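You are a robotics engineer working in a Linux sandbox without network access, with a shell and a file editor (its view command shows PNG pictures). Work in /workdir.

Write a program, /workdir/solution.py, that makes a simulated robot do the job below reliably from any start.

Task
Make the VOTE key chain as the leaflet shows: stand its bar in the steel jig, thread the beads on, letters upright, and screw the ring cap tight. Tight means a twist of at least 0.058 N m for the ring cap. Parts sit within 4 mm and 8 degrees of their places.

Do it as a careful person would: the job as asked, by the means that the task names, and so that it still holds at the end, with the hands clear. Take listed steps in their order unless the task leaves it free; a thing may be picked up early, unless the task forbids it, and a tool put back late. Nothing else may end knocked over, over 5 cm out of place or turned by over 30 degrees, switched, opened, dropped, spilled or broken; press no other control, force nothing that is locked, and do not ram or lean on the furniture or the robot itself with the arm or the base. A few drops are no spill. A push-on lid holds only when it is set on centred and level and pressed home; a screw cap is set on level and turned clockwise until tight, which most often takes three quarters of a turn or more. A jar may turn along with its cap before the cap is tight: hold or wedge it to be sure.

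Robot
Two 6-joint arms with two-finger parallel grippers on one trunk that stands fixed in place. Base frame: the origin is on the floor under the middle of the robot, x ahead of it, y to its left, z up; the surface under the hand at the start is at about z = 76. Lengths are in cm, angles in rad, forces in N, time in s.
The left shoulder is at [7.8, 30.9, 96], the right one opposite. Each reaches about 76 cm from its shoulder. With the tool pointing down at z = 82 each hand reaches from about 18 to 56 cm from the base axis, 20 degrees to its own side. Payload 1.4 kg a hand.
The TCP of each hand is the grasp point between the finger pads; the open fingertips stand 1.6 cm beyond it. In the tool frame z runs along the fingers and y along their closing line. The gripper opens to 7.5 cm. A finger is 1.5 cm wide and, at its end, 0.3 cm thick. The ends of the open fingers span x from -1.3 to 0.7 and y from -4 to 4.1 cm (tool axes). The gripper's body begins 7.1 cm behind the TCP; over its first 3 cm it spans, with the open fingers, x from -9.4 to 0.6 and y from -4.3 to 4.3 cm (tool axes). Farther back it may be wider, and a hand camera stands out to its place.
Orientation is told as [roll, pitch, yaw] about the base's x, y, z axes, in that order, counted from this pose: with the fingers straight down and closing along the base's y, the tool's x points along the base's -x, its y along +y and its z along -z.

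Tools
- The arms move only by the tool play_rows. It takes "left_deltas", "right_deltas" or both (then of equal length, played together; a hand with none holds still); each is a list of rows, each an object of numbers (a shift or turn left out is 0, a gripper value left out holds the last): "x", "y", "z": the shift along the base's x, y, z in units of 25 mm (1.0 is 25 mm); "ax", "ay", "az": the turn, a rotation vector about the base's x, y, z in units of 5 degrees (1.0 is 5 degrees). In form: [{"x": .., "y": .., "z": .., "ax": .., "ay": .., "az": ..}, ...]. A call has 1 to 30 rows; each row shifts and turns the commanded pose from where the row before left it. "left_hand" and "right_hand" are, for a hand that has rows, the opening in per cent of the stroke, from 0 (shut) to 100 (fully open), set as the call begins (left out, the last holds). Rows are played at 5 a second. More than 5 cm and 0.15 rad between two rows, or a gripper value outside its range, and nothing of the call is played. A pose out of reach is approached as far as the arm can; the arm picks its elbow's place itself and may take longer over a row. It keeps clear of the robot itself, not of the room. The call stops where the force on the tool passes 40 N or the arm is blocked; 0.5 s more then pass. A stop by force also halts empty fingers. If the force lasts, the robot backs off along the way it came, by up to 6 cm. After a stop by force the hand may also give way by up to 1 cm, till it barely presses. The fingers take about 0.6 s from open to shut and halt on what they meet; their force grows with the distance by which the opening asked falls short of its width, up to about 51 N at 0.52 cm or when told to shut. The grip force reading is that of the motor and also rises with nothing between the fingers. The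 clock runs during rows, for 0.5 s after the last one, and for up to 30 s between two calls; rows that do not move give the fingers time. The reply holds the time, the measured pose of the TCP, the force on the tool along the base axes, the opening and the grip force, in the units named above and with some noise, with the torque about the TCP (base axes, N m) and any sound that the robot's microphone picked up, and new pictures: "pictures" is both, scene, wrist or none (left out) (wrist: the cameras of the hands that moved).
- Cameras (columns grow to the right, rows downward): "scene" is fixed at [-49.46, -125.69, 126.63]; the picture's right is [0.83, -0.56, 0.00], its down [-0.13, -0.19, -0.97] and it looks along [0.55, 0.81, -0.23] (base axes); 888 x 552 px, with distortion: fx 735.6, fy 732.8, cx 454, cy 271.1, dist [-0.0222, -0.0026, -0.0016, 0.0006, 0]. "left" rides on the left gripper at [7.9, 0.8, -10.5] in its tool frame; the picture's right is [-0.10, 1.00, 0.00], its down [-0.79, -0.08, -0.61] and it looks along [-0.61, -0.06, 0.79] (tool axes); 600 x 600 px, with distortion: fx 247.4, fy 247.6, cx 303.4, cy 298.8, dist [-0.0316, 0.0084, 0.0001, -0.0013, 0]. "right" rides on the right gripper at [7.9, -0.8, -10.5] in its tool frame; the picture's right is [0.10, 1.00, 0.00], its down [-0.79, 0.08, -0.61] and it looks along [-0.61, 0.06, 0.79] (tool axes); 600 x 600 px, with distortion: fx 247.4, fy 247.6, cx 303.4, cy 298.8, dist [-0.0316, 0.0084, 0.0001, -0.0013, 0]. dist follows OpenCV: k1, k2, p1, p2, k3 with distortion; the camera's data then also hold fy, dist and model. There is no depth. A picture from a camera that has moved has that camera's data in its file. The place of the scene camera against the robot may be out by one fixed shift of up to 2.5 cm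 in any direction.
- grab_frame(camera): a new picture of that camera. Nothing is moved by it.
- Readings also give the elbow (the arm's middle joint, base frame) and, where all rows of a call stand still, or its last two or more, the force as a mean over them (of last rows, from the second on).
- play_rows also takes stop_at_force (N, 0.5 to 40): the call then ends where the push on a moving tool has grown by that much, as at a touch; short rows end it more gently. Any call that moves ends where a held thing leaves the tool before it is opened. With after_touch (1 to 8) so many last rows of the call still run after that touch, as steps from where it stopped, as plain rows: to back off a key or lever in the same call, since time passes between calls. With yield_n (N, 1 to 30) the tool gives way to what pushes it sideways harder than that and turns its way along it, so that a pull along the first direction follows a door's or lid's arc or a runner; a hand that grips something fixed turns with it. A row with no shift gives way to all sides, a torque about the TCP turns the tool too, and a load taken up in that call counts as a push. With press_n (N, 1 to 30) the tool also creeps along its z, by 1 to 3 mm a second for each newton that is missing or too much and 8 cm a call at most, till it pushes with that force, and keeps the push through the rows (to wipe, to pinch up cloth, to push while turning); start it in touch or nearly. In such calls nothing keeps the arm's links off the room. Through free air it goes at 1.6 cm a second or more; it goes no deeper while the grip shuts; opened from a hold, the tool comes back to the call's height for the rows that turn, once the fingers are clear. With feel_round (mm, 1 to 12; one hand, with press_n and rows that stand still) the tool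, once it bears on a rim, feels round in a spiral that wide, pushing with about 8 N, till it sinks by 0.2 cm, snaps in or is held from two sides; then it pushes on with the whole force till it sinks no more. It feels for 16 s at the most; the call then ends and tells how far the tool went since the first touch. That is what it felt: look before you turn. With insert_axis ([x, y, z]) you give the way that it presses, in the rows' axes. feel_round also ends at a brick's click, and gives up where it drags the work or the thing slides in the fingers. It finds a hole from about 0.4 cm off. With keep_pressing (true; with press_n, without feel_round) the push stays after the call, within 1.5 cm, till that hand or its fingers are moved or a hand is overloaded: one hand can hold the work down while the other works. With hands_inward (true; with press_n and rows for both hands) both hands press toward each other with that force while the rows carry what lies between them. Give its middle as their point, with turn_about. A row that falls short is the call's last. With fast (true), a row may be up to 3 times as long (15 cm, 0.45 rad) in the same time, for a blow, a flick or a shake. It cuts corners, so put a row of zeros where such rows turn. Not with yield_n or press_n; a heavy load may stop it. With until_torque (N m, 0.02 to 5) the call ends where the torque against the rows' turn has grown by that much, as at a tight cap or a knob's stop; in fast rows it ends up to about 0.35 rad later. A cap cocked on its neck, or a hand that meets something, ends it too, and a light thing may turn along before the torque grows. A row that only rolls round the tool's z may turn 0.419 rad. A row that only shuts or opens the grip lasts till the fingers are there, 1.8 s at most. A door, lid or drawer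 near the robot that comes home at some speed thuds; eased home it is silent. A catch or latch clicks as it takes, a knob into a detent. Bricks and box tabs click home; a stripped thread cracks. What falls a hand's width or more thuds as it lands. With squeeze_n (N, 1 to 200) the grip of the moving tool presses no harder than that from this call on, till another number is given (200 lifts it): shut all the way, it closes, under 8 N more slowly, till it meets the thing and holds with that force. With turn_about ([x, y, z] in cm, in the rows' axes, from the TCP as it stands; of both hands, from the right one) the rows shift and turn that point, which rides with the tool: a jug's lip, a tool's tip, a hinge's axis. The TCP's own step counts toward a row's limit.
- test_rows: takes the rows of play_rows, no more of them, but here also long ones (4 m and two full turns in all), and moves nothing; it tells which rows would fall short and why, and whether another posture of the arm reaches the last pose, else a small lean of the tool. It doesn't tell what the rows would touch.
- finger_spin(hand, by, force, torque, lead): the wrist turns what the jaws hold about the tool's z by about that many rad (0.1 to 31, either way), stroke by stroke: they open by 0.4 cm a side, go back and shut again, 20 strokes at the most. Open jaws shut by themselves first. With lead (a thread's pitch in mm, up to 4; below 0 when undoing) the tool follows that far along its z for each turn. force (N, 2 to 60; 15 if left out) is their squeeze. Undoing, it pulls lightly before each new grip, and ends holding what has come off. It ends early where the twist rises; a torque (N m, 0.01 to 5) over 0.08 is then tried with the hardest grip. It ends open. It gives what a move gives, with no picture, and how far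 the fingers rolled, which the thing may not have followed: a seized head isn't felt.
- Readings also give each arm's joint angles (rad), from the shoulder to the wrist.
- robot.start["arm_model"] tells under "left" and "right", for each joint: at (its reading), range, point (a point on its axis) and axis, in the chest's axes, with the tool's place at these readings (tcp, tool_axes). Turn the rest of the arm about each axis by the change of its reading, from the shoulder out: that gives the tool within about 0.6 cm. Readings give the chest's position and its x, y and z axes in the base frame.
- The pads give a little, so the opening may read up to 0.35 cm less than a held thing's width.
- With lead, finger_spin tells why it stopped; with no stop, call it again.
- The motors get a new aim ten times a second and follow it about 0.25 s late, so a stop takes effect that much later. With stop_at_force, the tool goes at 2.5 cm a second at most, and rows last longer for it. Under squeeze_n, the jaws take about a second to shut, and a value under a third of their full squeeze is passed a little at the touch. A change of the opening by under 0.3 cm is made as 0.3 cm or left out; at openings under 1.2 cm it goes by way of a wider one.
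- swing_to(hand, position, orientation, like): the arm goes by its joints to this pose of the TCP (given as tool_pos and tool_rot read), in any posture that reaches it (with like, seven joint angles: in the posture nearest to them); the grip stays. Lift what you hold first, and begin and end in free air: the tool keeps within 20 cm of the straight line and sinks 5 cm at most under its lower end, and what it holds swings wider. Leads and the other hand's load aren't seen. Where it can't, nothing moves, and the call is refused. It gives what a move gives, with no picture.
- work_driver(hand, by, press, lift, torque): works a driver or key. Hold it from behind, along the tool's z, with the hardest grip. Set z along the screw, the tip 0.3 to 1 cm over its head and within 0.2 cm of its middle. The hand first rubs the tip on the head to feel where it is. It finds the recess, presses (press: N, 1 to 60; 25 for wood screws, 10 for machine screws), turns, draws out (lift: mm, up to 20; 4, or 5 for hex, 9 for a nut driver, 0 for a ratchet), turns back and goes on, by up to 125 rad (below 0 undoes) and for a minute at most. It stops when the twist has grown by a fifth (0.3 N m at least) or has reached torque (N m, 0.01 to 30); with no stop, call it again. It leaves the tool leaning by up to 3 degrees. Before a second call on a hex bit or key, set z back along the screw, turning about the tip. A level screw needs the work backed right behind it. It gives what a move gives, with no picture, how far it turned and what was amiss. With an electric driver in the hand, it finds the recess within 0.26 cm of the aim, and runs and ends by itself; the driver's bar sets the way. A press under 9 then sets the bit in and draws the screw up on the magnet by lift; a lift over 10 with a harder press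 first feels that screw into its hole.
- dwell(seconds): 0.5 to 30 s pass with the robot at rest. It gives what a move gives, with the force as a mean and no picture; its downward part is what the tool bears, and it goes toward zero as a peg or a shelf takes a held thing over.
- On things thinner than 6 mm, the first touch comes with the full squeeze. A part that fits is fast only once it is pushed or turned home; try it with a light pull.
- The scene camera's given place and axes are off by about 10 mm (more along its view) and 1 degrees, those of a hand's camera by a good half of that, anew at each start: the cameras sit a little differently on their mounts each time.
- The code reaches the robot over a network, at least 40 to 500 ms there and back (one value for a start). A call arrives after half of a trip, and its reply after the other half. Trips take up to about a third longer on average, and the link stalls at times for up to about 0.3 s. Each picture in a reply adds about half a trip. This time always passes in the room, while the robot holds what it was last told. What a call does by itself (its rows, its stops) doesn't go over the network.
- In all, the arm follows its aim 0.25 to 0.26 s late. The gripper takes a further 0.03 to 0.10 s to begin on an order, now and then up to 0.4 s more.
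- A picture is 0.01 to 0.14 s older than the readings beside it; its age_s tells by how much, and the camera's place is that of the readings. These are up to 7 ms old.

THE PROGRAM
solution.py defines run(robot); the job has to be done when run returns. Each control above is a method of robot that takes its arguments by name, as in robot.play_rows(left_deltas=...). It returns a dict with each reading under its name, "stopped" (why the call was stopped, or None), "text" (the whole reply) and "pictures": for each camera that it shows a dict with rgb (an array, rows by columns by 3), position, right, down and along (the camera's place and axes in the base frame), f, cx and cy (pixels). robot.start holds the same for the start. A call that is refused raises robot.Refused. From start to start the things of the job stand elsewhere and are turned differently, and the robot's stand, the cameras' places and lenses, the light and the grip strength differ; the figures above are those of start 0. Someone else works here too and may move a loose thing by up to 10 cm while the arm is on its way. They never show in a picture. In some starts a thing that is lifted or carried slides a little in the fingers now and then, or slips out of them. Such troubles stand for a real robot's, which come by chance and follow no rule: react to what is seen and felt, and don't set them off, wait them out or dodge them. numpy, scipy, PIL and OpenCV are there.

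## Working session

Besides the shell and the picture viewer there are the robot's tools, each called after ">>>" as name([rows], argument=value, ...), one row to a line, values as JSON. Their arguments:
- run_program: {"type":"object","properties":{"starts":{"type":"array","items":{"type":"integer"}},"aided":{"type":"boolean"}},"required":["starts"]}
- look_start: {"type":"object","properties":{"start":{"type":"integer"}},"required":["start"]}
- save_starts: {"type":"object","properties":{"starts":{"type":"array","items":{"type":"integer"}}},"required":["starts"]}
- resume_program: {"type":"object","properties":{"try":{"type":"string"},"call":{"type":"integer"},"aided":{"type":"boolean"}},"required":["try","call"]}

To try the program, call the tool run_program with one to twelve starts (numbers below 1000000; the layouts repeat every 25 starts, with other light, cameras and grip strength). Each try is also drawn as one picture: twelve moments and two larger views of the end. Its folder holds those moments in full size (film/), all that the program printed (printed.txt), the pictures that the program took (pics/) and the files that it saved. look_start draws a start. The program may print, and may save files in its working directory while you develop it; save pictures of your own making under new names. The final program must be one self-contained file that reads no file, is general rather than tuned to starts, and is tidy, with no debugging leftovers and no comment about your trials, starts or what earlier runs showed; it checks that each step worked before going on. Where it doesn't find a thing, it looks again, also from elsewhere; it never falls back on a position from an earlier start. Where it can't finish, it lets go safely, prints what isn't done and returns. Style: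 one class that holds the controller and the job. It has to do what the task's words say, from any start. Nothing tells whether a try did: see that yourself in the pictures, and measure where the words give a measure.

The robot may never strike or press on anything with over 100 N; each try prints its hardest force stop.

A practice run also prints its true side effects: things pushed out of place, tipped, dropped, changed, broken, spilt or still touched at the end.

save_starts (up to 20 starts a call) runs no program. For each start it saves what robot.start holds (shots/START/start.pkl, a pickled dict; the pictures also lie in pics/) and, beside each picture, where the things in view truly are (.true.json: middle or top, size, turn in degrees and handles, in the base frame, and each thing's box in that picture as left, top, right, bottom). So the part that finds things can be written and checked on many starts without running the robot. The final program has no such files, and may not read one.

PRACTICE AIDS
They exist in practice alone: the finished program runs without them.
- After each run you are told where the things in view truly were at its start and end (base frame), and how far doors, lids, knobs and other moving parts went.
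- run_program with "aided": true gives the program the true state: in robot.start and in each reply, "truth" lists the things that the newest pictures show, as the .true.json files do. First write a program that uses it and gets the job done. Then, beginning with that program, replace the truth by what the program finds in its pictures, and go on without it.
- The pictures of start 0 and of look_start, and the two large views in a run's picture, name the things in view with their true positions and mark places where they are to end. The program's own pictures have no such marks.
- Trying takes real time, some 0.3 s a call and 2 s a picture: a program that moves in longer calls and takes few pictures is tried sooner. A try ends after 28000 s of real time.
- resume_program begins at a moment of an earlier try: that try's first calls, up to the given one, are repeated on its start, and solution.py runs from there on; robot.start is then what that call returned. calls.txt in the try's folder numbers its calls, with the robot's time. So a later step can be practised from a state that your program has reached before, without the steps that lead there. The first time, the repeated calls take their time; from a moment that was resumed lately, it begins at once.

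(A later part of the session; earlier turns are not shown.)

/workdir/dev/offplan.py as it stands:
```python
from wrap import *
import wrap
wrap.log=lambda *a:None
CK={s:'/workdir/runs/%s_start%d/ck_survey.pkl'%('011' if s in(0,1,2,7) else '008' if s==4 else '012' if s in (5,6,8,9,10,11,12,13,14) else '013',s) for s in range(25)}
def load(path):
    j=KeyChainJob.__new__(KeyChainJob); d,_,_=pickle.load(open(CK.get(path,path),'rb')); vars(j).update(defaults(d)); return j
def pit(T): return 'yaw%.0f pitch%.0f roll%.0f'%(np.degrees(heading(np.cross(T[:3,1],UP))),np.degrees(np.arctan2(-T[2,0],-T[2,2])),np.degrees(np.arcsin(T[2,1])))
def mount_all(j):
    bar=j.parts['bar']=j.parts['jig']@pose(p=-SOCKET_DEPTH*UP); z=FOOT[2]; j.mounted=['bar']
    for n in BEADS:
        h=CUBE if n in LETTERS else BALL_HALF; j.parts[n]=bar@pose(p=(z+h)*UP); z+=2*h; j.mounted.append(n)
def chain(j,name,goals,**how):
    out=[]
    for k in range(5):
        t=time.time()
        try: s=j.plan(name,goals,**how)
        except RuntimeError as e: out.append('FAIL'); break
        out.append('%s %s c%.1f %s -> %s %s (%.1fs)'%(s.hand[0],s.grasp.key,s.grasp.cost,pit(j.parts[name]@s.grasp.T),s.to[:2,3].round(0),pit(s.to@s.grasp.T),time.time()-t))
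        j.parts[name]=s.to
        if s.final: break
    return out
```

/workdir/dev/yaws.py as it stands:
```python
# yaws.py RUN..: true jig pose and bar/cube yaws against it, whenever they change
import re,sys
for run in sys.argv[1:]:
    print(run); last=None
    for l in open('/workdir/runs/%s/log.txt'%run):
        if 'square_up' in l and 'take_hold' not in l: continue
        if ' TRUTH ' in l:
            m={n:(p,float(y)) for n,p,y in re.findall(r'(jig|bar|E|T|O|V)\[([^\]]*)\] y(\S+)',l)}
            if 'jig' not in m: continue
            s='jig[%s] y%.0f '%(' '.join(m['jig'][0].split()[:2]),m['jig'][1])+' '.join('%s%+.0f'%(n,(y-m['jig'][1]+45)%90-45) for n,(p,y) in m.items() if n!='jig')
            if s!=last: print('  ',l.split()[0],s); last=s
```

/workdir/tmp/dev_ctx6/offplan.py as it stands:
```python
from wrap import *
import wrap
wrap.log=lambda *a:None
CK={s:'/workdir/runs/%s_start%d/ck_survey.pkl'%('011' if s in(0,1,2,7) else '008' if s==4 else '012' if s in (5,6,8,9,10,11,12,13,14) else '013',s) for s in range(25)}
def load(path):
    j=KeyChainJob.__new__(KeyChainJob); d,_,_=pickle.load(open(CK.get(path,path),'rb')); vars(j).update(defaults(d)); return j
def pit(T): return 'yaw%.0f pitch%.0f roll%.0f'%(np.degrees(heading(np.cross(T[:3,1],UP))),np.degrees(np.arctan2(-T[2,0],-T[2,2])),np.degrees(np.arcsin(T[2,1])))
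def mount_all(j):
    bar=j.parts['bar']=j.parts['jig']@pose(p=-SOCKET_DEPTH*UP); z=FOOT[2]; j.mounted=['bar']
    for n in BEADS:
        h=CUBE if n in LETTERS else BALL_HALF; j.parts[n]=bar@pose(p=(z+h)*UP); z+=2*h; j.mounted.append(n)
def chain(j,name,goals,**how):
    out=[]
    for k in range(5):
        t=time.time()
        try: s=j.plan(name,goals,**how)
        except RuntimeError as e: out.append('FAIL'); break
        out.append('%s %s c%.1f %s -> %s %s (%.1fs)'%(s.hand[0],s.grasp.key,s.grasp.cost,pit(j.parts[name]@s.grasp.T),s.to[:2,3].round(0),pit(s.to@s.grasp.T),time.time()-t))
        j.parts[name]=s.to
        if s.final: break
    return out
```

```bash
cd /workdir; cat dev/p7.py; cat dev/wrap.py
```

```text
    # ------------------------------------------------------------ working at the jig

    def post_observer(self, hand, target, working):
        """Stands the other hand where it sees target slantwise from beyond this one's fingers, clear of these poses."""
        def dislike(sight):
            return 2.5 * abs(abs(wrap(heading(sight) - own)) - rad(128)) + 0.8 * abs(dip(sight) - rad(20))

        own = heading(target - (working[0] @ self.eye(hand))[:3, 3])
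        balls = [thinned(*self.balls(hand, T, 3.0)) for T in working]
        T = self.viewpoint(OTHER[hand], target, 15.0, dislike, tuple(map(np.concatenate, zip(*balls))))[1]
        way = None if T is None else self.route(OTHER[hand], T, self.width(OTHER[hand]))
        if way is None:
            self.park(OTHER[hand])
        else:
            self.move({OTHER[hand]: self.joint_path(OTHER[hand], way)})
        return way is not None

    def sight_load(self, hand, mark, watched):
        """Finds out where the held part truly is against a mark: by the hand's own camera, then by the other."""
        own, load = self.see_load(hand), self.load[hand]
        shift = misplacement(masked(own, apply(self.held_pose(hand), corners_of(load.name))), mark, 0.6)
        if shift is None:
            raise RuntimeError("the jig is no longer where it was")
        self.bias[hand] = self.bias[hand] + shift
        if not watched:
            return
        side, tool, held = self.snap(OTHER[hand]), self.tool(hand), self.held_pose(hand)
        if (shift := misplacement(masked(side, apply(held, corners_of(load.name))), mark, 0.9)) is not None:
            side.T = shifted(side.T, shift)
            _, down, away = sight_axes(own, apply(held, load.grasp.point))
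            swing = {"bar": 0.15, "round": 0.0}.get(kind_of(load.name), 0.35) * tool[:3, 1]
            T, score = track(model_of(load.name), side, held, np.array([0.8 * away, 0.15 * down]), swing, load.grasp.point)
            if score > 0.3:
                load.T = inv(tool) @ T

    def feed(self, hand, mouth, end, mark, push, least, within):
        """Lines the held part up over mouth, its pose where it meets its mate, and gets it in by least or more."""
        name, over = self.load[hand].name, shifted(mouth, APPROACH * UP)
        self.travel(hand, self.carrying(hand, over))
        self.load[hand].seat = end if name == "bar" else pose(end[:3, :3], apply(self.parts["bar"], seat_height(name) * UP))
        sight = apply(mark.T, mark.point) - (self.carrying(hand, mouth) @ self.eye(hand))[:3, 3]
        gap = np.clip(0.45 + 0.9 * np.tan(dip(sight)), 0.7, 0.7 if name == "bar" else 1.3)
        working = [self.carrying(hand, T) for T in (mouth, over, end)]
        watched = self.post_observer(hand, apply(mark.T, mark.point) + UP, working)
        # The hand's own camera can't tell near from far, so later tries aim a little short and a little beyond.
        for beyond in (0.0, 0.0, -2.2, 2.2):
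            aside = beyond * within * unit(sight * [1, 1, 0])
            standing = shifted(mouth, aside + gap * UP)
            self.slide(hand, self.carrying(hand, over), self.carrying(hand, standing), step=0.4)
            for _ in range(4):
                self.sight_load(hand, mark, watched)
                off = between(self.held_pose(hand), standing)
                if norm(off[3:5]) < within and abs(off[5]) < 0.35 and norm(off[:3]) < rad(2):
                    break
                self.lower(hand, self.carrying(hand, standing))
            self.lower(hand, self.carrying(hand, shifted(mouth, aside - push * UP)), push + gap - 0.1, 0.2)
            if self.held_pose(hand)[2, 3] < mouth[2, 3] - least:
                self.placed = len(self.mounted) + 1
                return watched
        self.slide(hand, self.carrying(hand, over))
        raise RuntimeError("the %s won't go into place" % name)

    def leave(self, hand, watched):
        """Lets the held part go into its seat and checks that it is there."""
        name = self.load[hand].name
        self.let_go(hand, self.load[hand].seat)
        if not self.check_seated(name, [self.snap(eye) for eye in [hand] + [OTHER[hand]] * watched]):
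            raise RuntimeError("the %s is not to be seen in its place" % name)

    def check_seated(self, name, views):
        """Counts a part as mounted if these views, or else new ones, show it in its seat, and notes its turn there."""
        seat = self.parts[name]
        model = functools.partial(bar_model, SOCKET_DEPTH) if name == "bar" else model_of(name)
        turns = {"cube": np.arange(-30, 46, 15), "cap": np.arange(-75, 91, 15)}.get(kind_of(name), [0])
        for _ in range(2):
            if len(views) > 1:
                options = best_of(model, views, seat[:3, 3], [seat[:3, :3] @ rz(rad(turn)) for turn in turns],
                                  grid_of(0.15, 0.15), 0.12, 2, reach=14.0 if name == "bar" else 5.0)
                T, score = best_fit(model, views, options, sway=(0.01, 0.01, 0.12, 0.12, 0.12, 0.15), trust=0.03)
                if score > 0.25 and norm(T[:3, 3] - seat[:3, 3]) < 0.5:
                    if len(turns) > 1:
                        self.parts[name] = seat @ pose(rz(heading((inv(seat) @ T)[:3, 0])))
                    self.mounted.append(name)
                    return True
            views = self.inspect(seat[:3, 3] + 2.0 * UP * (name == "bar"), 3, reach=14.0, slope=rad(30), apart=1.0)
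        return False

    def bar_tip(self):
        """The bar's tip as a mark to line parts up with."""
        bar, near = self.parts["bar"], [name for name in self.mounted[1:] if seat_height(name) > BAR_LENGTH - 5.0]
        beads = [(model_of(name), inv(bar) @ self.parts[name]) for name in near]
        covered = max([BAR_LENGTH - 5.0] + [seat_height(name) + half_height(name) for name in near])
        return Record(model=functools.partial(stack_model, beads, covered), T=bar, point=BAR_LENGTH * UP)

    # ------------------------------------------------------------ the steps of the job

    def stand_bar(self):
        jig = self.parts["jig"]
        goals = [(jig @ pose(rz(yaw), -SOCKET_DEPTH * UP), 0.0) for yaw in YAWS[::6]]
        hand, end = self.fetch("bar", goals, jig[2, 3] + APPROACH)
        socket = Record(model=jig_model, T=jig, point=np.zeros(3))
        watched = self.feed(hand, shifted(end, SOCKET_DEPTH * UP), end, socket, SOCKET_DEPTH, SOCKET_DEPTH - 0.5, 0.07)
        self.leave(hand, watched)

    def thread(self, name):
        """Leads a bead down the bar, letter upright and square with the jig, as far as the hand has room."""
        bar, lowest, mouth = self.parts["bar"], seat_height(name) + 0.25, BAR_LENGTH + half_height(name)
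        sides = CUBE_SIDES[:1] if name in ("V", "T", "E") else CUBE_SIDES[:2]
        turns = [rz(yaw + AHEAD) @ side for side in sides for yaw in (YAWS[::6] if name in LETTERS else YAWS)]
        drops = [drop for drop in (0.0, 1.5, 3.0) if drop == 0 or lowest + drop < mouth - 4.0]
        goals = [(bar @ pose(R, (lowest + drop) * UP), drop * (1.0 if name in LETTERS else 0.6)) for R in turns for drop in drops]
        hand, end = self.fetch(name, goals, bar[2, 3] + mouth + APPROACH)
        watched = self.feed(hand, pose(end[:3, :3], apply(bar, mouth * UP)), end, self.bar_tip(), 1.1, 0.6, 0.12)
        self.play({hand: self.line_path(hand, [self.carrying(hand, end)], 0.4)}, stop_at_force=20.0)
        self.leave(hand, watched)

    def square_up(self, name):
        """Turns the topmost cube square with the jig, if it has come down askew."""
        T, boxes = self.parts[name], self.obstacles([name])
        skew = wrap(heading(T[:3, 0]) - heading(self.parts["bar"][:3, 0]) - AHEAD, np.pi / 2)
        if abs(skew) < rad(4.5):
            return
        square = pose(rz(-skew) @ T[:3, :3], T[:3, 3])
        holds = self.holds_at(name, T, holds_of(name, ["right"]), boxes, HOVER)
        for _, option in sorted(holds.values(), key=lambda hold: hold[0]):
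            if self.effort("right", square @ option.T, option.opening, boxes, HOVER) is not None:
                self.travel("right", shifted(T @ option.T, HOVER * UP), option.opening)
                self.take_hold(name, "right", option)
                self.mounted.pop()
                self.load["right"].seat = square
                self.slide("right", self.carrying("right", pose(square[:3, :3], self.parts[name][:3, 3] + 0.1 * UP)))
                return self.leave("right", False)

    def set_cap(self):
        """Sets the cap on the bar's tip, where it rests by itself."""
        bar = self.parts["bar"]
        goals = [(bar @ pose(rz(yaw), (BAR_LENGTH - 0.35) * UP), 0.0) for yaw in YAWS]
        hand, end = self.fetch("cap", goals, bar[2, 3] + BAR_LENGTH + APPROACH, HANDS)
        mouth = pose(end[:3, :3], apply(bar, BAR_LENGTH * UP))
        self.leave(hand, self.feed(hand, mouth, end, self.bar_tip(), CAP_MOUTH + 0.15, 0.25, 0.09))

    def longest_stroke(self):
        """The grasp on the ring from which the right hand turns the cap best, and by how many degrees."""
        cap, boxes, found = self.parts["cap"], self.obstacles(["cap"]), []
        for option in grasps_for("cap"):
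            if "ring" in option.key[0] and (cost := self.effort("right", cap @ option.T, option.opening, boxes, 3.5)):
                def reaches(turn):
                    T = cap @ pose(rz(-rad(turn))) @ option.T
                    return (min(self.slack("right", T), self.slack("right", shifted(T, 2.5 * UP))) > 0.03
                            and self.room("right", T, option.opening, boxes) > 0.8)

                most = 180 if option.key[0] == "ring flat" else 90
                arc = max(itertools.takewhile(reaches, range(0, most + 1, 10)), default=0)
                found.append((arc - 5 * cost + 0.2 * most, arc, option))
        _, arc, option = max(found, key=lambda stroke: stroke[0] if stroke[1] >= 20 else -np.inf, default=(0, 0, None))
        if arc < 20:
            raise RuntimeError("the cap can't be turned where the jig stands")
        return option, arc

    def twist(self, cap, start, end):
        """Turns the held cap clockwise from start to end degrees beyond that pose; tells where the torque stopped it."""
        stops = [self.carrying("right", cap @ pose(rz(-rad(turn)), -0.2 * UP)) for turn in np.arange(end, start + 3, -6)[::-1]]
        why = self.play({"right": self.line_path("right", stops, 0.5)}, until_torque=TWIST)
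        if why and "torque" not in why:
            raise RuntimeError("a turn was cut short: %s" % why)
        return np.degrees(wrap(-heading((inv(cap) @ self.held_pose("right"))[:3, 0]) - np.pi / 2)) + 90 if why else None

    def screw_cap(self):
        """Screws the cap down stroke by stroke, until it twice refuses to turn on."""
        self.park("left")
        for _ in range(40):
            option, arc = self.longest_stroke()
            cap = self.parts["cap"]
            self.attempt = ("cap", ("right", option.key))
            self.travel("right", shifted(cap @ option.T, 3.5 * UP), option.opening)
            self.take_hold("cap", "right", option, FIRM)
            self.load["right"].T, self.load["right"].seat = inv(option.T), cap
            stop = self.twist(cap, 0, arc)
            if stop is not None and stop < arc - 30:
                again = self.twist(cap, stop, arc)
                self.tight = again is not None and again < stop + 25
                stop = again
            turn = rad(arc if stop is None else stop)
            self.turned += turn
            depth = min(PITCH * self.turned / (2 * np.pi), THREAD)
            self.let_go("right", pose(cap[:3, :3] @ rz(-turn), apply(self.parts["bar"], (seat_height("cap") - depth) * UP)))
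            if self.tight:
                return
        raise RuntimeError("the cap doesn't get tight")

    # ------------------------------------------------------------ the whole job

    def work(self):
        self.survey()
        for hand, load in self.load.items():
            if load is not None and self.setbacks[load.name] % 2 == 0:
                self.set_aside(hand)
                self.find_again(load.name)
        for name in ORDER[len(self.mounted):]:
            if name == "bar":
                self.stand_bar()
            elif name == "cap":
                self.set_cap()
            else:
                self.thread(name)
            if name in LETTERS:
                self.square_up(name)
        self.screw_cap()

    def recover(self):
        """After a trouble, lets go of what is on the jig or lost, and gets both hands into free air."""
        self.setbacks.update([self.attempt, self.attempt[0]])
        self.attempt, self.mounted = (None, None), self.mounted[:len(ORDER) - 1]
        for hand, load in self.load.items():
            if load is None:
                continue
            if load.seat is not None and (load.name in ORDER[:self.placed] or not self.holds(hand)):
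                self.placed = ORDER.index(load.name) + 1
                self.let_go(hand, pose(self.held_pose(hand)[:3, :3], load.seat[:3, 3]))
            elif not self.holds(hand):
                self.load[hand] = None
                del self.parts[load.name]
            else:
                load.seat = None
        for hand in HANDS * (self.leaflet is not None):
            if self.room(hand, self.tool(hand), self.width(hand), self.obstacles()) < 1.5:
                self.withdraw(hand)

    def stand_clear(self):
        for hand in HANDS * (self.leaflet is not None):
            if self.load[hand] is not None:
                self.set_aside(hand)
            self.park(hand)

    def tried(self, step):
        """Whether a step ran to its end."""
        try:
            step()
        except (RuntimeError, self.robot.Refused) as trouble:
            print("Trouble: %s." % trouble)
            return False
        return True

    def run(self):
        for _ in range(8):
            if self.tried(self.work):
                break
            self.tried(self.recover)
        self.tried(self.stand_clear)
        left = ["put on the " + name for name in ORDER[len(self.mounted):]] + ["tighten the cap"] * (not self.tight)
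        print("Not done: %s." % ", ".join(left) if left else "The key chain is made and its cap is tight.")


def run(robot):
    KeyChainJob(robot).run()
import os; os.environ['OMP_NUM_THREADS']='1'; os.environ['OPENBLAS_NUM_THREADS']='1'
import sys,time,pickle,traceback,glob; sys.path.insert(0,'/workdir/dev')
import main as M
from main import *
cv2.setNumThreads(1)
np.set_printoptions(suppress=True,precision=2,linewidth=200)
K6=np.array([57.3]*3+[1]*3)
NAMES={'V':'blue v bead','O':'silver o bead','T':'red t bead','E':'gold e bead','round':'round bead','cap':'ring cap','jig':'beading jig','bar':'key chain bar'}
S=Record(calls=0,depth=0,t=0,truth=[],all={},ov=0,draw=False,f=None,snaps=0,ck=False,job=None)
def log(*a):
    if S.f is None: S.f=open('log.txt','a')
    print('%4d %6.1f c%5.1f'%(S.calls,S.t,time.process_time()),'  '*S.depth,*a,file=S.f,flush=True)
def draw(v,model,T,half,n=200,c=None,T0=None):
    c=T[:3,3] if c is None else c
    d=unit(c-v.T[:3,3]); r=unit(np.cross(d,UP)); dn=np.cross(d,r); g=np.linspace(-half,half,n)
    im=cv2.remap(v.rgb,project(v,c+g[None,:,None]*r+g[:,None,None]*dn).astype(np.float32),None,cv2.INTER_CUBIC)
    for TT,col in ((T0,(255,0,255)),(T,(0,255,0))):
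      if model and TT is not None:
        rows=model(apply(inv(TT),v.T[:3,3])); L=(apply(TT,rows[:,:3])-v.T[:3,3])@np.array([r,dn,d]).T
        uv=(L[:,:2]/L[:,2:]*norm(c-v.T[:3,3])+half)/(2*half)*(n-1)
        for p in uv[::2 if col[0] else 1]:
            if abs(p).max()<3000: cv2.circle(im,tuple(np.int32(p*16)),10,col,-1,cv2.LINE_AA,4)
    return im
def mname(m): return getattr(m,'__name__',None) or m.func.__name__+str(m.args)
_fit=M.fit
def fit_logged(model,views,T,*a,**k):
    R,s=_fit(model,views,T,*a,**k)
    if S.draw and sys._getframe(1).f_code.co_name not in('<listcomp>','<genexpr>','search','best_fit','find_jig'):
        p=model(apply(inv(R),views[0].T[:3,3]))[:,:3]; mid=(p.min(0)+p.max(0))/2; half=norm(p-mid,axis=1).max()+0.7
        S.ov+=1; ims=[draw(v,model,R,half,220,apply(R,mid),T) for v in views[:3]]
        im=np.ascontiguousarray(np.hstack(ims)); cv2.putText(im,'%d %.2f'%(S.ov,s),(3,14),0,0.5,(255,120,0),1,cv2.LINE_AA)
        cv2.imwrite('ov%03d.jpg'%S.ov,im[:,:,::-1],[cv2.IMWRITE_JPEG_QUALITY,92])
        log('fit ov%d'%S.ov,mname(model),''.join(v.hand[0] for v in views),'s=%.2f'%s,'turn',between(T,R)[:3]*57.3,'shift',apply(R,mid)-apply(T,mid))
    return R,s
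M.fit=fit_logged
_track=M.track
def track_logged(model,view,T,shifts,*a,**k):
    R,s=_track(model,view,T,shifts,*a,**k)
    if S.draw:
        mid,half=extent(model,view,R); S.ov+=1
        im=np.ascontiguousarray(draw(view,model,R,half+0.7,220,apply(R,mid),T)); cv2.putText(im,'%d %.2f'%(S.ov,s),(3,14),0,0.5,(255,120,0),1,cv2.LINE_AA)
        cv2.imwrite('ov%03d.jpg'%S.ov,im[:,:,::-1],[cv2.IMWRITE_JPEG_QUALITY,92])
        d=apply(R,mid)-apply(T,mid)
        log('fit ov%d'%S.ov,mname(model)[:22],view.hand[0],'s=%.2f'%s,'turn %.1f'%(norm(between(T,R)[:3])*57.3),'shift',d*10,'rda',sight_axes(view,apply(T,mid))@d*10)
    return R,s
M.track=track_logged
class Proxy:
    def __init__(s,robot): s.r=robot; s.start=robot.start; s.Refused=robot.Refused; s.note(robot.start)
    def note(s,r):
        S.t=r.get('time_s',S.t)
        if r.get('truth'):
            S.truth=[t for t in r['truth'] if 'centre' in t]
            for t in S.truth: S.all[t['name'],tuple(np.round(np.array(t['centre'][:2])/2))]=t
    def __getattr__(s,n):
        f=getattr(s.r,n)
        def g(**k):
            r=f(**k); S.calls+=1; s.note(r)
            if n!='grab_frame':
                h='left' if 'left_deltas' in k and 'right_deltas' not in k else k.get('hand','right')
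                if S.draw or r.get('stopped'): log('>',n[:4],h[0],len(k.get(h+'_deltas',[])),{a:(round(b,2) if isinstance(b,float) else b) for a,b in k.items() if 'deltas' not in a} or '','p',np.array(r[h+'_tool_pos']),'F',np.array(r[h+'_wrist_force']),'M',np.array(r[h+'_ft_torque']),'w',r[h+'_width'],r[h+'_finger_force'],r.get('stopped') or '',[l for l in r['text'].split('\n') if 'sound' in l or 'hear' in l] or '')
            elif S.draw: log('>snap',k['camera'])
            return r
        return g
def tr(name):
    return [t for t in S.truth if t['name']==NAMES[name.split()[-1]]]
def trs(*names): return ' | '.join('%s %s y%s t%s'%(n,np.array(t['centre']),t.get('yaw'),t.get('tilt')) for n in names for t in tr(n))
def brief(x):
    if isinstance(x,np.ndarray):
        if x.shape==(4,4): return '[%s z%s]'%(x[:3,3],x[:3,2])
        return str(x) if x.size<7 else 'arr'
    if isinstance(x,(list,tuple)): return '(%s)'%','.join(map(brief,x)) if len(x)<4 else 'list%d'%len(x)
    if isinstance(x,Record): return '{%s}'%' '.join('%s=%s'%(k,brief(v)) for k,v in vars(x).items() if k in('hand','key','grasp','to','final','opening','name','cost'))
    if isinstance(x,set): return "set"
    if isinstance(x,float): return '%.2f'%x
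    return mname(x) if callable(x) else str(x)
QUIET={'outlook','whim','snap','eye','joints','tool_at','tool','joints_to_read','slack','width','play','joint_path','line_path','obstacles','is_held','room','other_balls','effort','holds_at','held_pose','carrying','snap','slide','tiles','travel','route','viewpoint','anchored','settle','grip','spots','try_travel','move','shift_views','backward','lower','inspect','balls','holds','bar_tip','tried','run','work'}
def wrapm(n,f):
    def g(self,*a,**k):
        log(n,*map(brief,a)); S.depth+=1
        if n=='survey': S.draw=False
        try: r=f(self,*a,**k)
        except Exception as e:
            if S.depth==1: log('!!',repr(e),'@','>'.join(x.name for x in traceback.extract_tb(e.__traceback__) if x.name!='g')); S.draw=True
            raise
        finally: S.depth-=1
        if r is not None and r is not True: log(' =',n,brief(r))
        if n in('see_load','confirm','sight_load') and S.truth:
            nm=self.load[a[0]].name if n!='confirm' else a[0]
            log('   truth',belief(self,nm,self.held_pose(a[0]) if n!='confirm' else self.parts[nm]),'|',belief(self,'bar',self.parts['bar']) if self.mounted else '')
        if n=='survey':
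            r0=compare(self); S.draw=True
        if n in('survey','thread','stand_bar','set_cap') and S.ck: save(self,n+str(len(self.mounted))+'_%d'%S.calls)
        if n in('thread','stand_bar','set_cap','screw_cap','square_up') and S.truth: log('   TRUTH',' | '.join(belief(self,m,self.parts[m]) for m in ['jig']+self.mounted))
        return r
    return g
for n,f in list(vars(KeyChainJob).items()):
    if callable(f) and not n.startswith('_') and n not in QUIET: setattr(KeyChainJob,n,wrapm(n,f))
def gauge(j):
    tb=[t for k,t in S.all.items() if k[0]=='bead board']
    if not tb: return None
    tb=tb[0]; dy=wrap(heading(j.board[:3,0])-rad(tb['yaw']),np.pi)
    return pose(rz(dy),j.board[:3,3]*[1,1,0])@pose(p=-np.array(tb['centre'])*[1,1,0])
def mid(n,T): return apply(T,{'bar':(0,0,6.4),'cap':(0,0,2.15),'jig':(0,0,-1.1)}.get(n,(0,0,0)))
def belief(j,n,T):
    if getattr(j,'G',None) is None or not tr(n): return ''
    t=min(tr(n),key=lambda t:norm(mid(n,T)-apply(j.G,t['centre'])))
    return '%s%s y%s t%s err%s dyaw%.0f tilt%.0f'%(n,np.array(t['centre']),t.get('yaw'),t.get('tilt'),np.round((mid(n,T)-apply(j.G,t['centre']))*10,1),np.degrees(wrap(heading(T[:3,0])-heading(j.G[:3,0])-rad(t.get('yaw') or 0),np.pi/2)),np.degrees(np.arccos(min(1,T[2,2]))))
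_snap=KeyChainJob.snap
def snap(self,hand):
    v=_snap(self,hand)
    if S.draw:
        d=dict(vars(v)); d['rgb']=cv2.imencode('.png',v.rgb,[cv2.IMWRITE_PNG_COMPRESSION,1])[1]; d['clear']=cv2.imencode('.png',v.clear)[1]
        pickle.dump(dict(view=d,truth=S.truth,G=getattr(self,'G',None),parts=self.parts,load=self.load,tools={h:self.tool(h) for h in HANDS},widths={h:self.width(h) for h in HANDS},mounted=self.mounted),open('v%04d.pkl'%S.calls,'wb'))
    return v
KeyChainJob.snap=snap
def save(j,tag):
    d={k:v for k,v in vars(j).items() if k not in('robot','views','pairs','high')}
    d['reply']={k:v for k,v in d['reply'].items() if k!='pictures'}
    pickle.dump((d,S.calls,S.ov),open('ck_%s.pkl'%tag,'wb')); log('CHECKPOINT',tag,'call',S.calls)
def defaults(d):
    d.setdefault('mounted',[]); d.setdefault('lead',{h:np.zeros(3) for h in HANDS}); d.setdefault('calibrated',True)
    return dict(dict(bias={h:np.zeros(3) for h in HANDS},placed=len(d['mounted']),turned=0.0,tight=False,attempt=(None,None),setbacks=collections.Counter(),random=np.random.default_rng(0)),**d)
def restore(robot,path):
    j=KeyChainJob.__new__(KeyChainJob); d,S.calls,ov=pickle.load(open(path,'rb')); vars(j).update(defaults(d)); j.views=[]; j.pairs=[]; j.high=[]
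    j.robot=Proxy(robot); S.job=j; S.ck=S.draw=True
    if 'right_tool_pos' in robot.start: j.reply=robot.start
    return j
def fresh(robot):
    S.ck=True
    S.job=KeyChainJob(Proxy(robot)); return S.job
def compare(j):
    tb=[t for k,t in S.all.items() if k[0]=='bead board']
    if not tb: return
    tb=tb[0]; dy=wrap(heading(j.board[:3,0])-rad(tb['yaw']),np.pi)
    G=pose(rz(dy),j.board[:3,3]*[1,1,0])@pose(p=-np.array(tb['centre'])*[1,1,0]); out=[]
    A,B=[],[]
    for n,T in j.parts.items():
        t=min((t['centre'] for k,t in S.all.items() if k[0]==NAMES[n.split()[-1]]),key=lambda c:norm(mid(n,T)-apply(G,c)),default=None)
        if t is not None and n!='cap' and norm(mid(n,T)-apply(G,t))<0.8: A+=[t]*(1+2*(n=='jig')); B+=[mid(n,T)]*(1+2*(n=='jig'))
    if len(A)>4:
        A,B=np.array(A)*[1,1,0],np.array(B)*[1,1,0]; a,b=A-A.mean(0),B-B.mean(0)
        R=rz(np.arctan2(np.cross(a,b)[:,2].sum(),(a*b).sum())); G=pose(R,B.mean(0)-R@A.mean(0))
    for n,T in j.parts.items():
        c=apply(T,{'bar':(0,0,6.4),'cap':(0,0,2.15),'jig':(0,0,-1.1)}.get(n,(0,0,0)))
        e=min((c-apply(G,t['centre']) for k,t in S.all.items() if k[0]==NAMES[n.split()[-1]]),key=norm,default=np.full(3,9.))
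        out.append('%s %s'%(n,np.round(e*10).astype(int)))
    j.G=G; log('ERR mm',' '.join(out)); return ' '.join(out)
def guarded(f):
    def run(robot):
        try: f(robot)
        except Exception: log(traceback.format_exc()); print(traceback.format_exc()[-400:])
        print('calls',S.calls,'t %.0f cpu %.0f'%(S.t,time.process_time()))
    return run
```

```bash
cd /workdir; grep -n "" runs/028_start20/log.txt | awk '$2>=492 && $2<=524' | cut -c1-230 | sed 's/^[0-9]*://' | tail -60
```

```text
 500  969.3 c351.7      confirm cap right 0.25
 501  969.3 c351.7        >snap right
 501  969.3 c351.8        fit ov158 cap_model r s=0.52 turn 0.0 shift [ 0.15 -0.11 -0.08] rda [-0.16 -0.12 -0.01]
 501  969.3 c351.8         truth cap[ 48.  -23.3  91. ] y-101.0 t0 err[-0.4  0.   0.2] dyaw21 tilt0 | bar[ 48.  -23.3  83.2] y-36.0 t0 err[-0.4  0.  -0. ] dyaw19 tilt0
 502  970.9 c351.8      > play r 1 {'squeeze_n': 5.0, 'right_hand': 0.0} p [ 48.07 -23.16  92.67] F [0.4 0.1 1. ] M [ 0.   -0.02  0.01] w 0.17 57.2  
 503  972.1 c351.8      > play r 1 {'squeeze_n': 50.0, 'right_hand': 0.0} p [ 48.08 -23.16  92.68] F [ 0.8  0.3 -0.4] M [-0.01  0.    0.  ] w 0.17 57.8  
 503  972.1 c351.8    twist [[ 45.85 -24.66  88.87] z[-0. -0.  1.]] 0 180
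 504  980.1 c351.9      > play r 30 {'until_torque': 0.08} p [ 48.13 -22.72  92.44] F [2.8 1.2 3.5] M [-0.04  0.03  0.05] w 0.17 56.8  
 504  980.1 c351.9    let_go right [[ 45.85 -24.66  88.82] z[-0. -0.  1.]]
 505  981.3 c351.9      > play r 1 {'right_hand': 15.47} p [ 48.02 -22.76  92.36] F [ 2.1 -0.1  1.7] M [ 0.02  0.05 -0.01] w 1.18 0.0  
 505  981.3 c351.9      withdraw right
 506  983.5 c352.0        > play r 8  p [ 48.14 -22.77  96.22] F [-4.4 -0.7 -1.6] M [ 0.01 -0.03  0.01] w 1.18 0.0  
 506  983.5 c352.0    longest_stroke
 506  983.5 c352.4     = longest_stroke ({key=(ring flat,27) opening=1.86 cost=0.00},180)
 507  990.5 c352.6    > play r 29 {'right_hand': 24.8} p [ 47.77 -23.58  96.3 ] F [ 5.3 -0.4  1.3] M [-0.03  0.04 -0.02] w 1.88 0.0  
 507  990.5 c352.6    take_hold cap right {key=(ring flat,27) opening=1.86 cost=0.00} 50.00
 507  990.5 c352.6      confirm cap right 0.70
 508  990.5 c352.6        >snap right
 508  990.5 c352.7        fit ov159 cap_model r s=0.45 turn 0.0 shift [0.42 1.06 0.93] rda [-0.28  1.44  0.13]
 508  990.5 c352.7         truth cap[ 48.  -23.3  91. ] y79.0 t0 err[-0.4  0.  -0.3] dyaw21 tilt0 | bar[ 48.  -23.3  83.2] y-36.0 t0 err[-0.4  0.  -0. ] dyaw19 tilt0
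 509  991.9 c352.7      > play r 3  p [ 47.82 -23.55  94.9 ] F [ 1.  -0.5  0.8] M [-0.04  0.04 -0.02] w 1.88 0.1  
 509  991.9 c352.7      confirm cap right
 510  991.9 c352.8        >snap right
 510  991.9 c352.9        fit ov160 cap_model r s=0.48 turn 0.0 shift [-1.   -0.46 -0.6 ] rda [ 0.93 -0.83 -0.09]
 510  991.9 c352.9         truth cap[ 48.  -23.3  91. ] y79.0 t0 err[-0.4  0.  -0.3] dyaw21 tilt0 | bar[ 48.  -23.3  83.2] y-36.0 t0 err[-0.4  0.  -0. ] dyaw19 tilt0
 511  994.1 c352.9      > play r 7  p [ 47.85 -23.4   92.68] F [-0.7 -0.4  1.3] M [-0.03  0.06 -0.01] w 1.88 0.0  
 511  994.1 c352.9      confirm cap right 0.25
 512  994.1 c352.9        >snap right
 512  994.1 c352.9        fit ov161 cap_model r s=0.60 turn 0.0 shift [-0.38  0.81  0.84] rda [0.47 1.13 0.13]
 512  994.1 c352.9         truth cap[ 48.  -23.3  91. ] y79.0 t0 err[-0.4  0.  -0.3] dyaw21 tilt0 | bar[ 48.  -23.3  83.2] y-36.0 t0 err[-0.4  0.  -0. ] dyaw19 tilt0
 513  995.6 c353.0      > play r 4  p [ 47.93 -23.19  92.85] F [-0.2 -0.6  1.1] M [-0.02  0.05  0.03] w 1.88 0.0  
 513  995.6 c353.0      confirm cap right 0.25
 514  995.6 c353.0        >snap right
 514  995.6 c353.1        fit ov162 cap_model r s=0.60 turn 0.0 shift [-0.33  0.35  0.33] rda [0.37 0.45 0.05]
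 514  995.6 c353.1         truth cap[ 48.  -23.3  91. ] y79.0 t0 err[-0.4  0.  -0.3] dyaw21 tilt0 | bar[ 48.  -23.3  83.2] y-36.0 t0 err[-0.4  0.  -0. ] dyaw19 tilt0
 515  997.2 c353.1      > play r 1 {'squeeze_n': 5.0, 'right_hand': 0.0} p [ 47.95 -23.15  92.66] F [-2.3  0.5  0.4] M [-0.04 -0.03  0.01] w 0.17 56.6  
 516  998.5 c353.1      > play r 1 {'squeeze_n': 50.0, 'right_hand': 0.0} p [ 47.94 -23.1   92.67] F [3.8 0.8 2.4] M [ 0.    0.07 -0.02] w 0.17 56.9  
 516  998.5 c353.1    twist [[ 45.85 -24.66  88.82] z[-0. -0.  1.]] 0 180
 517 1005.9 c353.2      > play r 30 {'until_torque': 0.08} p [ 48.02 -22.55  92.39] F [-5.8 -0.8 -0.6] M [-0.11 -0.03  0.01] w 0.17 57.1  
 517 1005.9 c353.2    let_go right [[ 45.85 -24.66  88.78] z[-0. -0.  1.]]
 518 1006.9 c353.2      > play r 1 {'right_hand': 15.47} p [ 47.95 -22.49  92.25] F [2.9 0.5 0.2] M [-0.05  0.    0.  ] w 1.18 0.1  
 518 1006.9 c353.2      withdraw right
 519 1009.1 c353.2        > play r 8  p [ 45.3  -22.96  92.35] F [5.6 1.9 2.2] M [-0.06 -0.06  0.01] w 1.2 1.2  
 519 1009.1 c353.2    longest_stroke
 519 1009.1 c353.7     = longest_stroke ({key=(ring flat,26) opening=1.86 cost=0.00},180)
 520 1016.3 c354.1    > play r 29 {'right_hand': 24.8} p [ 47.49 -23.2   96.17] F [5.4 0.4 0.7] M [-0.06  0.03 -0.04] w 1.88 0.0  
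 520 1016.3 c354.1    take_hold cap right {key=(ring flat,26) opening=1.86 cost=0.00} 50.00
 520 1016.3 c354.1      confirm cap right 0.70
 521 1016.3 c354.1        >snap right
 521 1016.3 c354.1        fit ov163 cap_model r s=0.22 turn 0.0 shift [-0.26  1.27  0.82] rda [0.45 1.47 0.11]
 521 1016.3 c354.1       = confirm False
 521 1016.3 c354.1         truth cap[ 48.  -23.3  91. ] y-40.0 t0 err[-0.4  0.  -0.7] dyaw-40 tilt0 | bar[ 48.  -23.3  83.2] y-33.0 t0 err[-0.4  0.  -0. ] dyaw16 tilt0
 521 1016.3 c354.1    !! RuntimeError('the cap is no longer where it was') @ screw_cap>take_hold
 521 1016.3 c354.1  recover
 521 1016.3 c354.1    withdraw right
 522 1018.7 c354.2      > play r 8  p [ 47.09 -23.41 100.13] F [-2.9 -0.6 -2.4] M [ 0.02 -0.04  0.02] w 1.88 0.1  
 522 1018.7 c354.2  stand_clear
 522 1018.7 c354.2    park right
 523 1021.7 c354.5      > play r 11  p [ 32.2  -42.38  97.43] F [ 2.1 -2.2  1.8] M [0.02 0.07 0.05] w 1.88 0.0  
 523 1021.7 c354.5    park left
```

```bash
cd /workdir; cat dev/feeds.py dev/replay.py dev/lg.sh dev/ed.py dev/fakeall.sh; ls dev; du -sh runs; df -h /workdir | tail -1
```

```text
# feeds.py RUN..: errors (mm, against the bar; across/along the own ray/up) at each sighting of each feed
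from replay import *
import re
def errs(line):
    return [np.array(list(map(float,m.split()))) for m in re.findall(r'err\[([^\]]*)\]',line)]
for run in sys.argv[1:]:
    L=open('/workdir/runs/%s/log.txt'%run).read().split('\n'); out=None
    for i,l in enumerate(L):
        if re.search(r'  feed ',l): out=[]; first=True; sc=[]; info=''
        elif out is not None:
            if 'fit ov' in l: sc.append(re.search(r' ([rl]) s=(\S+)',l).group(2)[1:])
            if '   truth' in l and errs(l):
                e=errs(l); e=e[0]-(e[1] if len(e)>1 and 'truth bar' not in l else 0); c=int(l.split()[0])
                if first:
                    d=pickle.load(open('/workdir/runs/%s/v%04d.pkl'%(run,c),'rb')); h=d['view']['hand']; ld=d['load'][h]; p=(d['tools'][h]@ld.T)[:3,3]
                    s=p-d['view']['T'][:3,3]; a=unit(s*[1,1,0]); A=np.array([np.cross(a,UP),a,UP]); info='%s %s dip%.0f elbow%.1f'%(ld.name,h[0],np.degrees(dip(s)),d['view']['q'][2])
                    try:
                        o=pickle.load(open('/workdir/runs/%s/v%04d.pkl'%(run,c+1),'rb')); so=p-o['view']['T'][:3,3]; info+=' obs%.0f/%.0f/%.0f'%(abs(np.degrees(wrap(heading(so)-heading(s)))),np.degrees(dip(so)),norm(so))
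                    except FileNotFoundError: pass
                    out.append('first(%.0f,%.0f,%.0f)'%tuple(A@e)); first=False
                elif 'see_load' not in L[i-3]+L[i-4] or len(sc)>=2: out.append('%s(%.0f,%.0f,%.0f)'%(''.join([sc[0],'/',sc[-1]]),*(A@e))); sc=[]
            if re.search(r'  leave |!!|stop_at_force',l):
                print(run[:3]+run[9:],info,' '.join(out),'FAIL' if '!!' in l else ''); out=None
# rebuilds a run's first survey from its pictures (cached in tmp/map_RUN.pkl) and loads its dumped views
from offplan import *
import json,wrap as W
def pic(run,name):
    f='/workdir/runs/%s/pics/%s'%(run,name); d=json.load(open(f+'.json')); d['rgb']=cv2.imread(f+'.png')[:,:,::-1].copy(); return d
def rebuild(run):
    c='/workdir/tmp/map_%s.pkl'%run
    if os.path.exists(c):
        j=KeyChainJob.__new__(KeyChainJob); vars(j).update(pickle.load(open(c,'rb'))); return j
    ck=glob.glob('/workdir/runs/%s/ck_survey0_*.pkl'%run)[0]; j=load(ck); n=int(ck.split('_')[-1][:-4]); old=j.board; G=j.G
    views=[]
    for f in sorted(glob.glob('/workdir/runs/%s/pics/*.json'%run)):
        name=os.path.basename(f)[:-5]; k,h=name.split('_')[:2]
        if 0<int(k)<=n+1 and h in HANDS:
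            p=pic(run,name); q=joints_for(camera_pose(p)@inv(j.mount[h]),h)
            views.append(Record(hand=h,rgb=p['rgb'],lens=j.lens[h],q=q,mount=j.mount[h],T=j.tool_at(h,q)@j.eye(h),clear=hand_mask(j.lens[h],j.eye(h),7.5,j.size)))
    j.high,j.views,j.pairs=views[:14],[],[]
    j.take_in(views,(4,3,2,1.5,1,0.7,0.5,0.5))
    D=old@inv(j.board); j.level=D@j.level; j.shift_views(D); j.board=old
    pickle.dump(vars(j),open(c,'wb')); return j
def dumps(run):
    for f in sorted(glob.glob('/workdir/runs/%s/v0*.pkl'%run)):
        d=pickle.load(open(f,'rb')); v=Record(**d['view']); v.rgb=cv2.imdecode(v.rgb,1); v.clear=cv2.imdecode(v.clear,0); d['view']=v; d['call']=int(f[-8:-4]); yield Record(**d)
def truth_of(d,name,T):
    ts=[t for t in d.truth if t['name']==NAMES[name.split()[-1]]]
    return min(ts,key=lambda t:norm(mid(name,T)-apply(d.G,t['centre'])),default=None)
# lg.sh RUN : outline of a log
grep -v 'snap\|misplacement\|see_load\|> play\|fit ov\|sight_load\|withdraw\|CHECKP\|let_go\|confirm\|post_obs\|park\|take_hold\|leave\|identify\|look_for\|take_in\|map_bench\|scan\|close_views\| plan \|fetch\|check_seated' /workdir/runs/$1/log.txt | sed 's/ c *[0-9.]*  */ /; s/| bar\[.*//; s/ z\[[^]]*\]//g; s/opening=//; s/  */ /g' | cut -c1-${2:-150}
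def sub(f,a,b,cnt=1):
    f='/workdir/dev/'+f; s=open(f).read(); assert a in s,(f,a); open(f,'w').write(s.replace(a,b,cnt))
def cut(f,a,b,new):
    f='/workdir/dev/'+f; s=open(f).read(); i=s.index(a); k=s.index(b,i) if b else len(s); open(f,'w').write(s[:i]+new+s[k:])
cd /workdir/dev; (../py fake.py $(seq 0 2 24) "$@" > ../tmp/f0.txt 2>&1 & ../py fake.py $(seq 1 2 23) "$@" > ../tmp/f1.txt 2>&1; wait); sort -n ../tmp/f0.txt ../tmp/f1.txt
__pycache__
ba.py
build.sh
cal.py
ed.py
errfit.py
fake.py
fakeall.sh
feeds.py
fing.py
kin.py
lg.sh
main.py
mklev.py
mont.py
off.py
offplan.py
old
ov.py
p1.py
p2.py
p2b.py
p3.py
p4.py
p5.py
p6.py
p7.py
replay.py
truecam.py
vw.py
wrap.py
yaws.py
zoom.py
2.2G	runs
/dev/vda        252G  3.6G   78G   5% /
```

```bash
cd /workdir; sed -i 's/np.degrees(wrap(/np.degrees(M.wrap(/' dev/feeds.py; grep -n "^import\|^from" dev/offplan.py; python3 dev/yaws.py 028_start19 028_start20 028_start1 | cut -c1-200 | tail -40; ./py dev/feeds.py 028_start1 028_start19 028_start20 028_start2 2>&1 | cut -c1-250
```

```text
1:from wrap import *
2:import wrap
028_start19
   96 jig[42.5 -15.] y-90 bar+0
   158 jig[42.5 -15.] y-90 bar+0 E+2
   211 jig[42.5 -15.] y-90 bar+0 E+2 T+1
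   328 jig[42.5 -15.] y-90 bar+0 E+1 T+0 O+2
   351 jig[42.5 -15.] y-90 bar+0 E+2 T+3 O+1
   400 jig[42.5 -15.] y-90 bar+0 E+5 T+6 O+2 V+2
   631 jig[42.5 -15.] y-90 bar+0 E+4 T+6 O+2 V+2
   655 jig[42.5 -15.] y-90 bar+0 E+5 T+6 O+2 V+2
   792 jig[42.5 -15.] y-90 bar-2 E-1 T+0 O-4 V-5
028_start20
   104 jig[48. -23.3] y52 bar+0
   165 jig[48. -23.3] y52 bar+0 E+2
   213 jig[48. -23.3] y52 bar+0 E+3 T+2
   238 jig[48. -23.3] y52 bar+0 E+3 T+8 O+3
   270 jig[48. -23.3] y52 bar+0 E+3 T+8 O+4 V+4
028_start1
   84 jig[44.3 -6.7] y-171 bar-1
   112 jig[44.3 -6.7] y-171 bar+0
   167 jig[44.3 -6.7] y-171 bar+0 E+0
   196 jig[44.3 -6.7] y-171 bar+0 E+1 T+1
   231 jig[44.3 -6.7] y-171 bar+0 E+1 T+1 O+1
   264 jig[44.3 -6.7] y-171 bar+0 E+1 T+1 O+1 V+1
0281 bar r dip44 elbow1.8 obs129/17/24 first(-1,-0,-1) .30/.46(-0,1,-1) 
0281 first round r dip3 elbow2.2 obs131/15/24 first(-0,1,-1) .63/.23(-0,1,-1) .58/.21(-1,1,-0) .58/.31(-1,1,1) 
0281 E r dip17 elbow1.3 obs132/15/24 first(1,-0,-1) .59/.40(0,-1,0) .55/.50(1,0,-1) .55/.52(0,0,-0) .63/.47(1,-0,0) 
0281 T r dip-5 elbow1.5 obs132/15/24 first(0,-3,-1) .58/.62(-0,-0,-0) .60/.55(-0,0,-1) .61/.57(-0,-1,-1) 
0281 O r dip2 elbow1.5 obs132/15/24 first(0,-3,0) .62/.61(1,-1,0) .61/.57(1,1,1) .60/.56(1,-2,-0) .63/.57(1,-1,-1) 
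0281 V r dip17 elbow1.4 obs133/15/24 first(0,-1,1) .58/.62(0,-0,-0) .58/.56(0,-0,-0) .58/.55(0,-0,-1) .57/.57(1,1,-1) 
0281 last round r dip18 elbow1.9 obs130/15/25 first(-1,-1,1) .43/.37(-1,1,1) .40/.30(-1,1,1) .40/.35(-1,1,1) .40/.39(-2,2,0) .40/.33(-2,2,0) 
0281 cap l dip-31 elbow2.2 obs132/27/20 first(0,-1,-1) .48/.46(-0,-1,0) 
02819 bar r dip47 elbow2.1 obs127/18/24 first(0,-0,0) .33/.58(0,0,0) .41/.58(-0,1,0) .38/.58(0,0,0) .39/.54(1,0,1) 
02819 first round r dip5 elbow2.0 obs130/16/24 first(-0,1,1) .53/.34(0,-0,0) .52/.18(1,1,-1) .56/.25(1,2,0) 
02819 E r dip20 elbow1.7 obs130/14/24 first(1,0,1) .58/.47(1,-0,0) .58/.40(1,-0,1) .50/.43(0,0,0) .52/.48(1,-0,-0) 
02819 T r dip36 elbow1.6 obs133/-10/24 first(1,1,1) .64/.62(-0,1,-1) .65/.51(1,0,-1) .64/.52(0,0,0) 
02819 O r dip12 elbow1.7 obs131/15/24 first(2,1,0) .66/.40(-0,0,0) .38/.50(-0,1,-1) .68/.53(0,1,-1) .62/.40(1,0,1) .49/.47(1,-0,0) .50/.51(0,-0,-1) .64/.52(0,0,1) 
02819 V r dip27 elbow1.6 obs133/2/24 first(2,2,0) .64/.55(1,0,1) .65/.55(1,-0,0) .62/.56(0,0,-1) .63/.58(0,0,0) .65/.63(0,1,1) .64/.57(1,0,0) .66/.57(1,1,1) .63/.59(-0,1,0) 
02819 last round r dip19 elbow1.9 obs131/15/24 first(2,1,1) .57/.38(0,2,1) .54/.32(0,0,0) .58/.35(0,1,1) .61/.31(-0,1,0) .61/.32(0,1,0) .62/.29(1,1,1) .59/.31(-0,1,1) .56/.23(1,1,1) .54/.36(1,2,1) .56/.34(0,1,1) .51/.39(0,1,0) .56/.33(1,1,0) .56/.28(
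02819 last round r dip20 elbow2.1 obs131/15/24 first(1,-1,2) .52/.49(1,1,1) .50/.38(0,2,0) .41/.39(1,2,1) .46/.38(1,1,1) .47/.38(0,1,2) .44/.42(0,-0,2) .43/.44(0,1,1) .45/.35(1,2,1) .46/.41(0,1,1) .46/.38(1,2,0) .46/.36(1,2,1) .46/.43(1,2,1) .48/.42(
02819 cap l dip-24 elbow1.9 obs114/17/20 first(-1,1,1) .40/.41(-1,1,1) .34/.44(-1,-0,1) 
02820 bar r dip46 elbow1.9 obs125/18/24 first(-0,-1,0) .27/.49(-1,-0,0) .28/.51(-1,-0,0) .27/.51(1,-1,0) .31/.51(1,-1,0) 
02820 first round r dip3 elbow2.2 obs127/16/24 first(-1,-1,0) .67/.37(-0,-1,-0) .60/.38(-0,0,0) 
02820 E r dip11 elbow1.9 obs128/15/24 first(-2,-1,1) .59/.41(-0,0,-0) .58/.27(-0,-0,3) .62/.33(-0,0,2) .61/.30(-1,1,3) 
02820 T r dip28 elbow1.7 obs127/14/24 first(-1,-2,2) .63/.55(-1,0,1) .65/.51(0,0,1) 
02820 O r dip-11 elbow2.3 obs127/3/19 first(-1,-1,0) .41/.52(0,0,0) .43/.49(-0,1,-1) 
02820 V r dip25 elbow1.7 obs127/14/25 first(-1,-0,2) .65/.43(0,1,1) .63/.37(0,0,0) .64/.42(0,1,0) .66/.46(0,1,0) 
02820 last round r dip34 elbow1.5 obs128/2/25 first(-1,-2,3) .45/.48(0,1,2) .42/.36(0,1,1) 
02820 cap l dip-23 elbow1.3 obs128/80/15 first(-0,-3,1) .38/.34(-0,-3,0) .41/.27(-1,-2,0) .43/.40(-2,-1,-0) 
0282 bar r dip45 elbow1.8 first(-1,-0,1) FAIL
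0282 bar r dip45 elbow1.5 obs50/17/32 first(-0,-1,2) .49/.57(0,-1,1) .49/.59(0,-0,0) .47/.58(-0,-2,1) .45/.56(-0,-0,0) 
0282 first round r dip10 elbow2.0 obs110/16/24 first(-0,-0,1) .50/.35(-1,-5,-0) .29/.37(0,-2,-3) .39/.28(2,-2,-3) .35/.13(2,-2,-5) 
```

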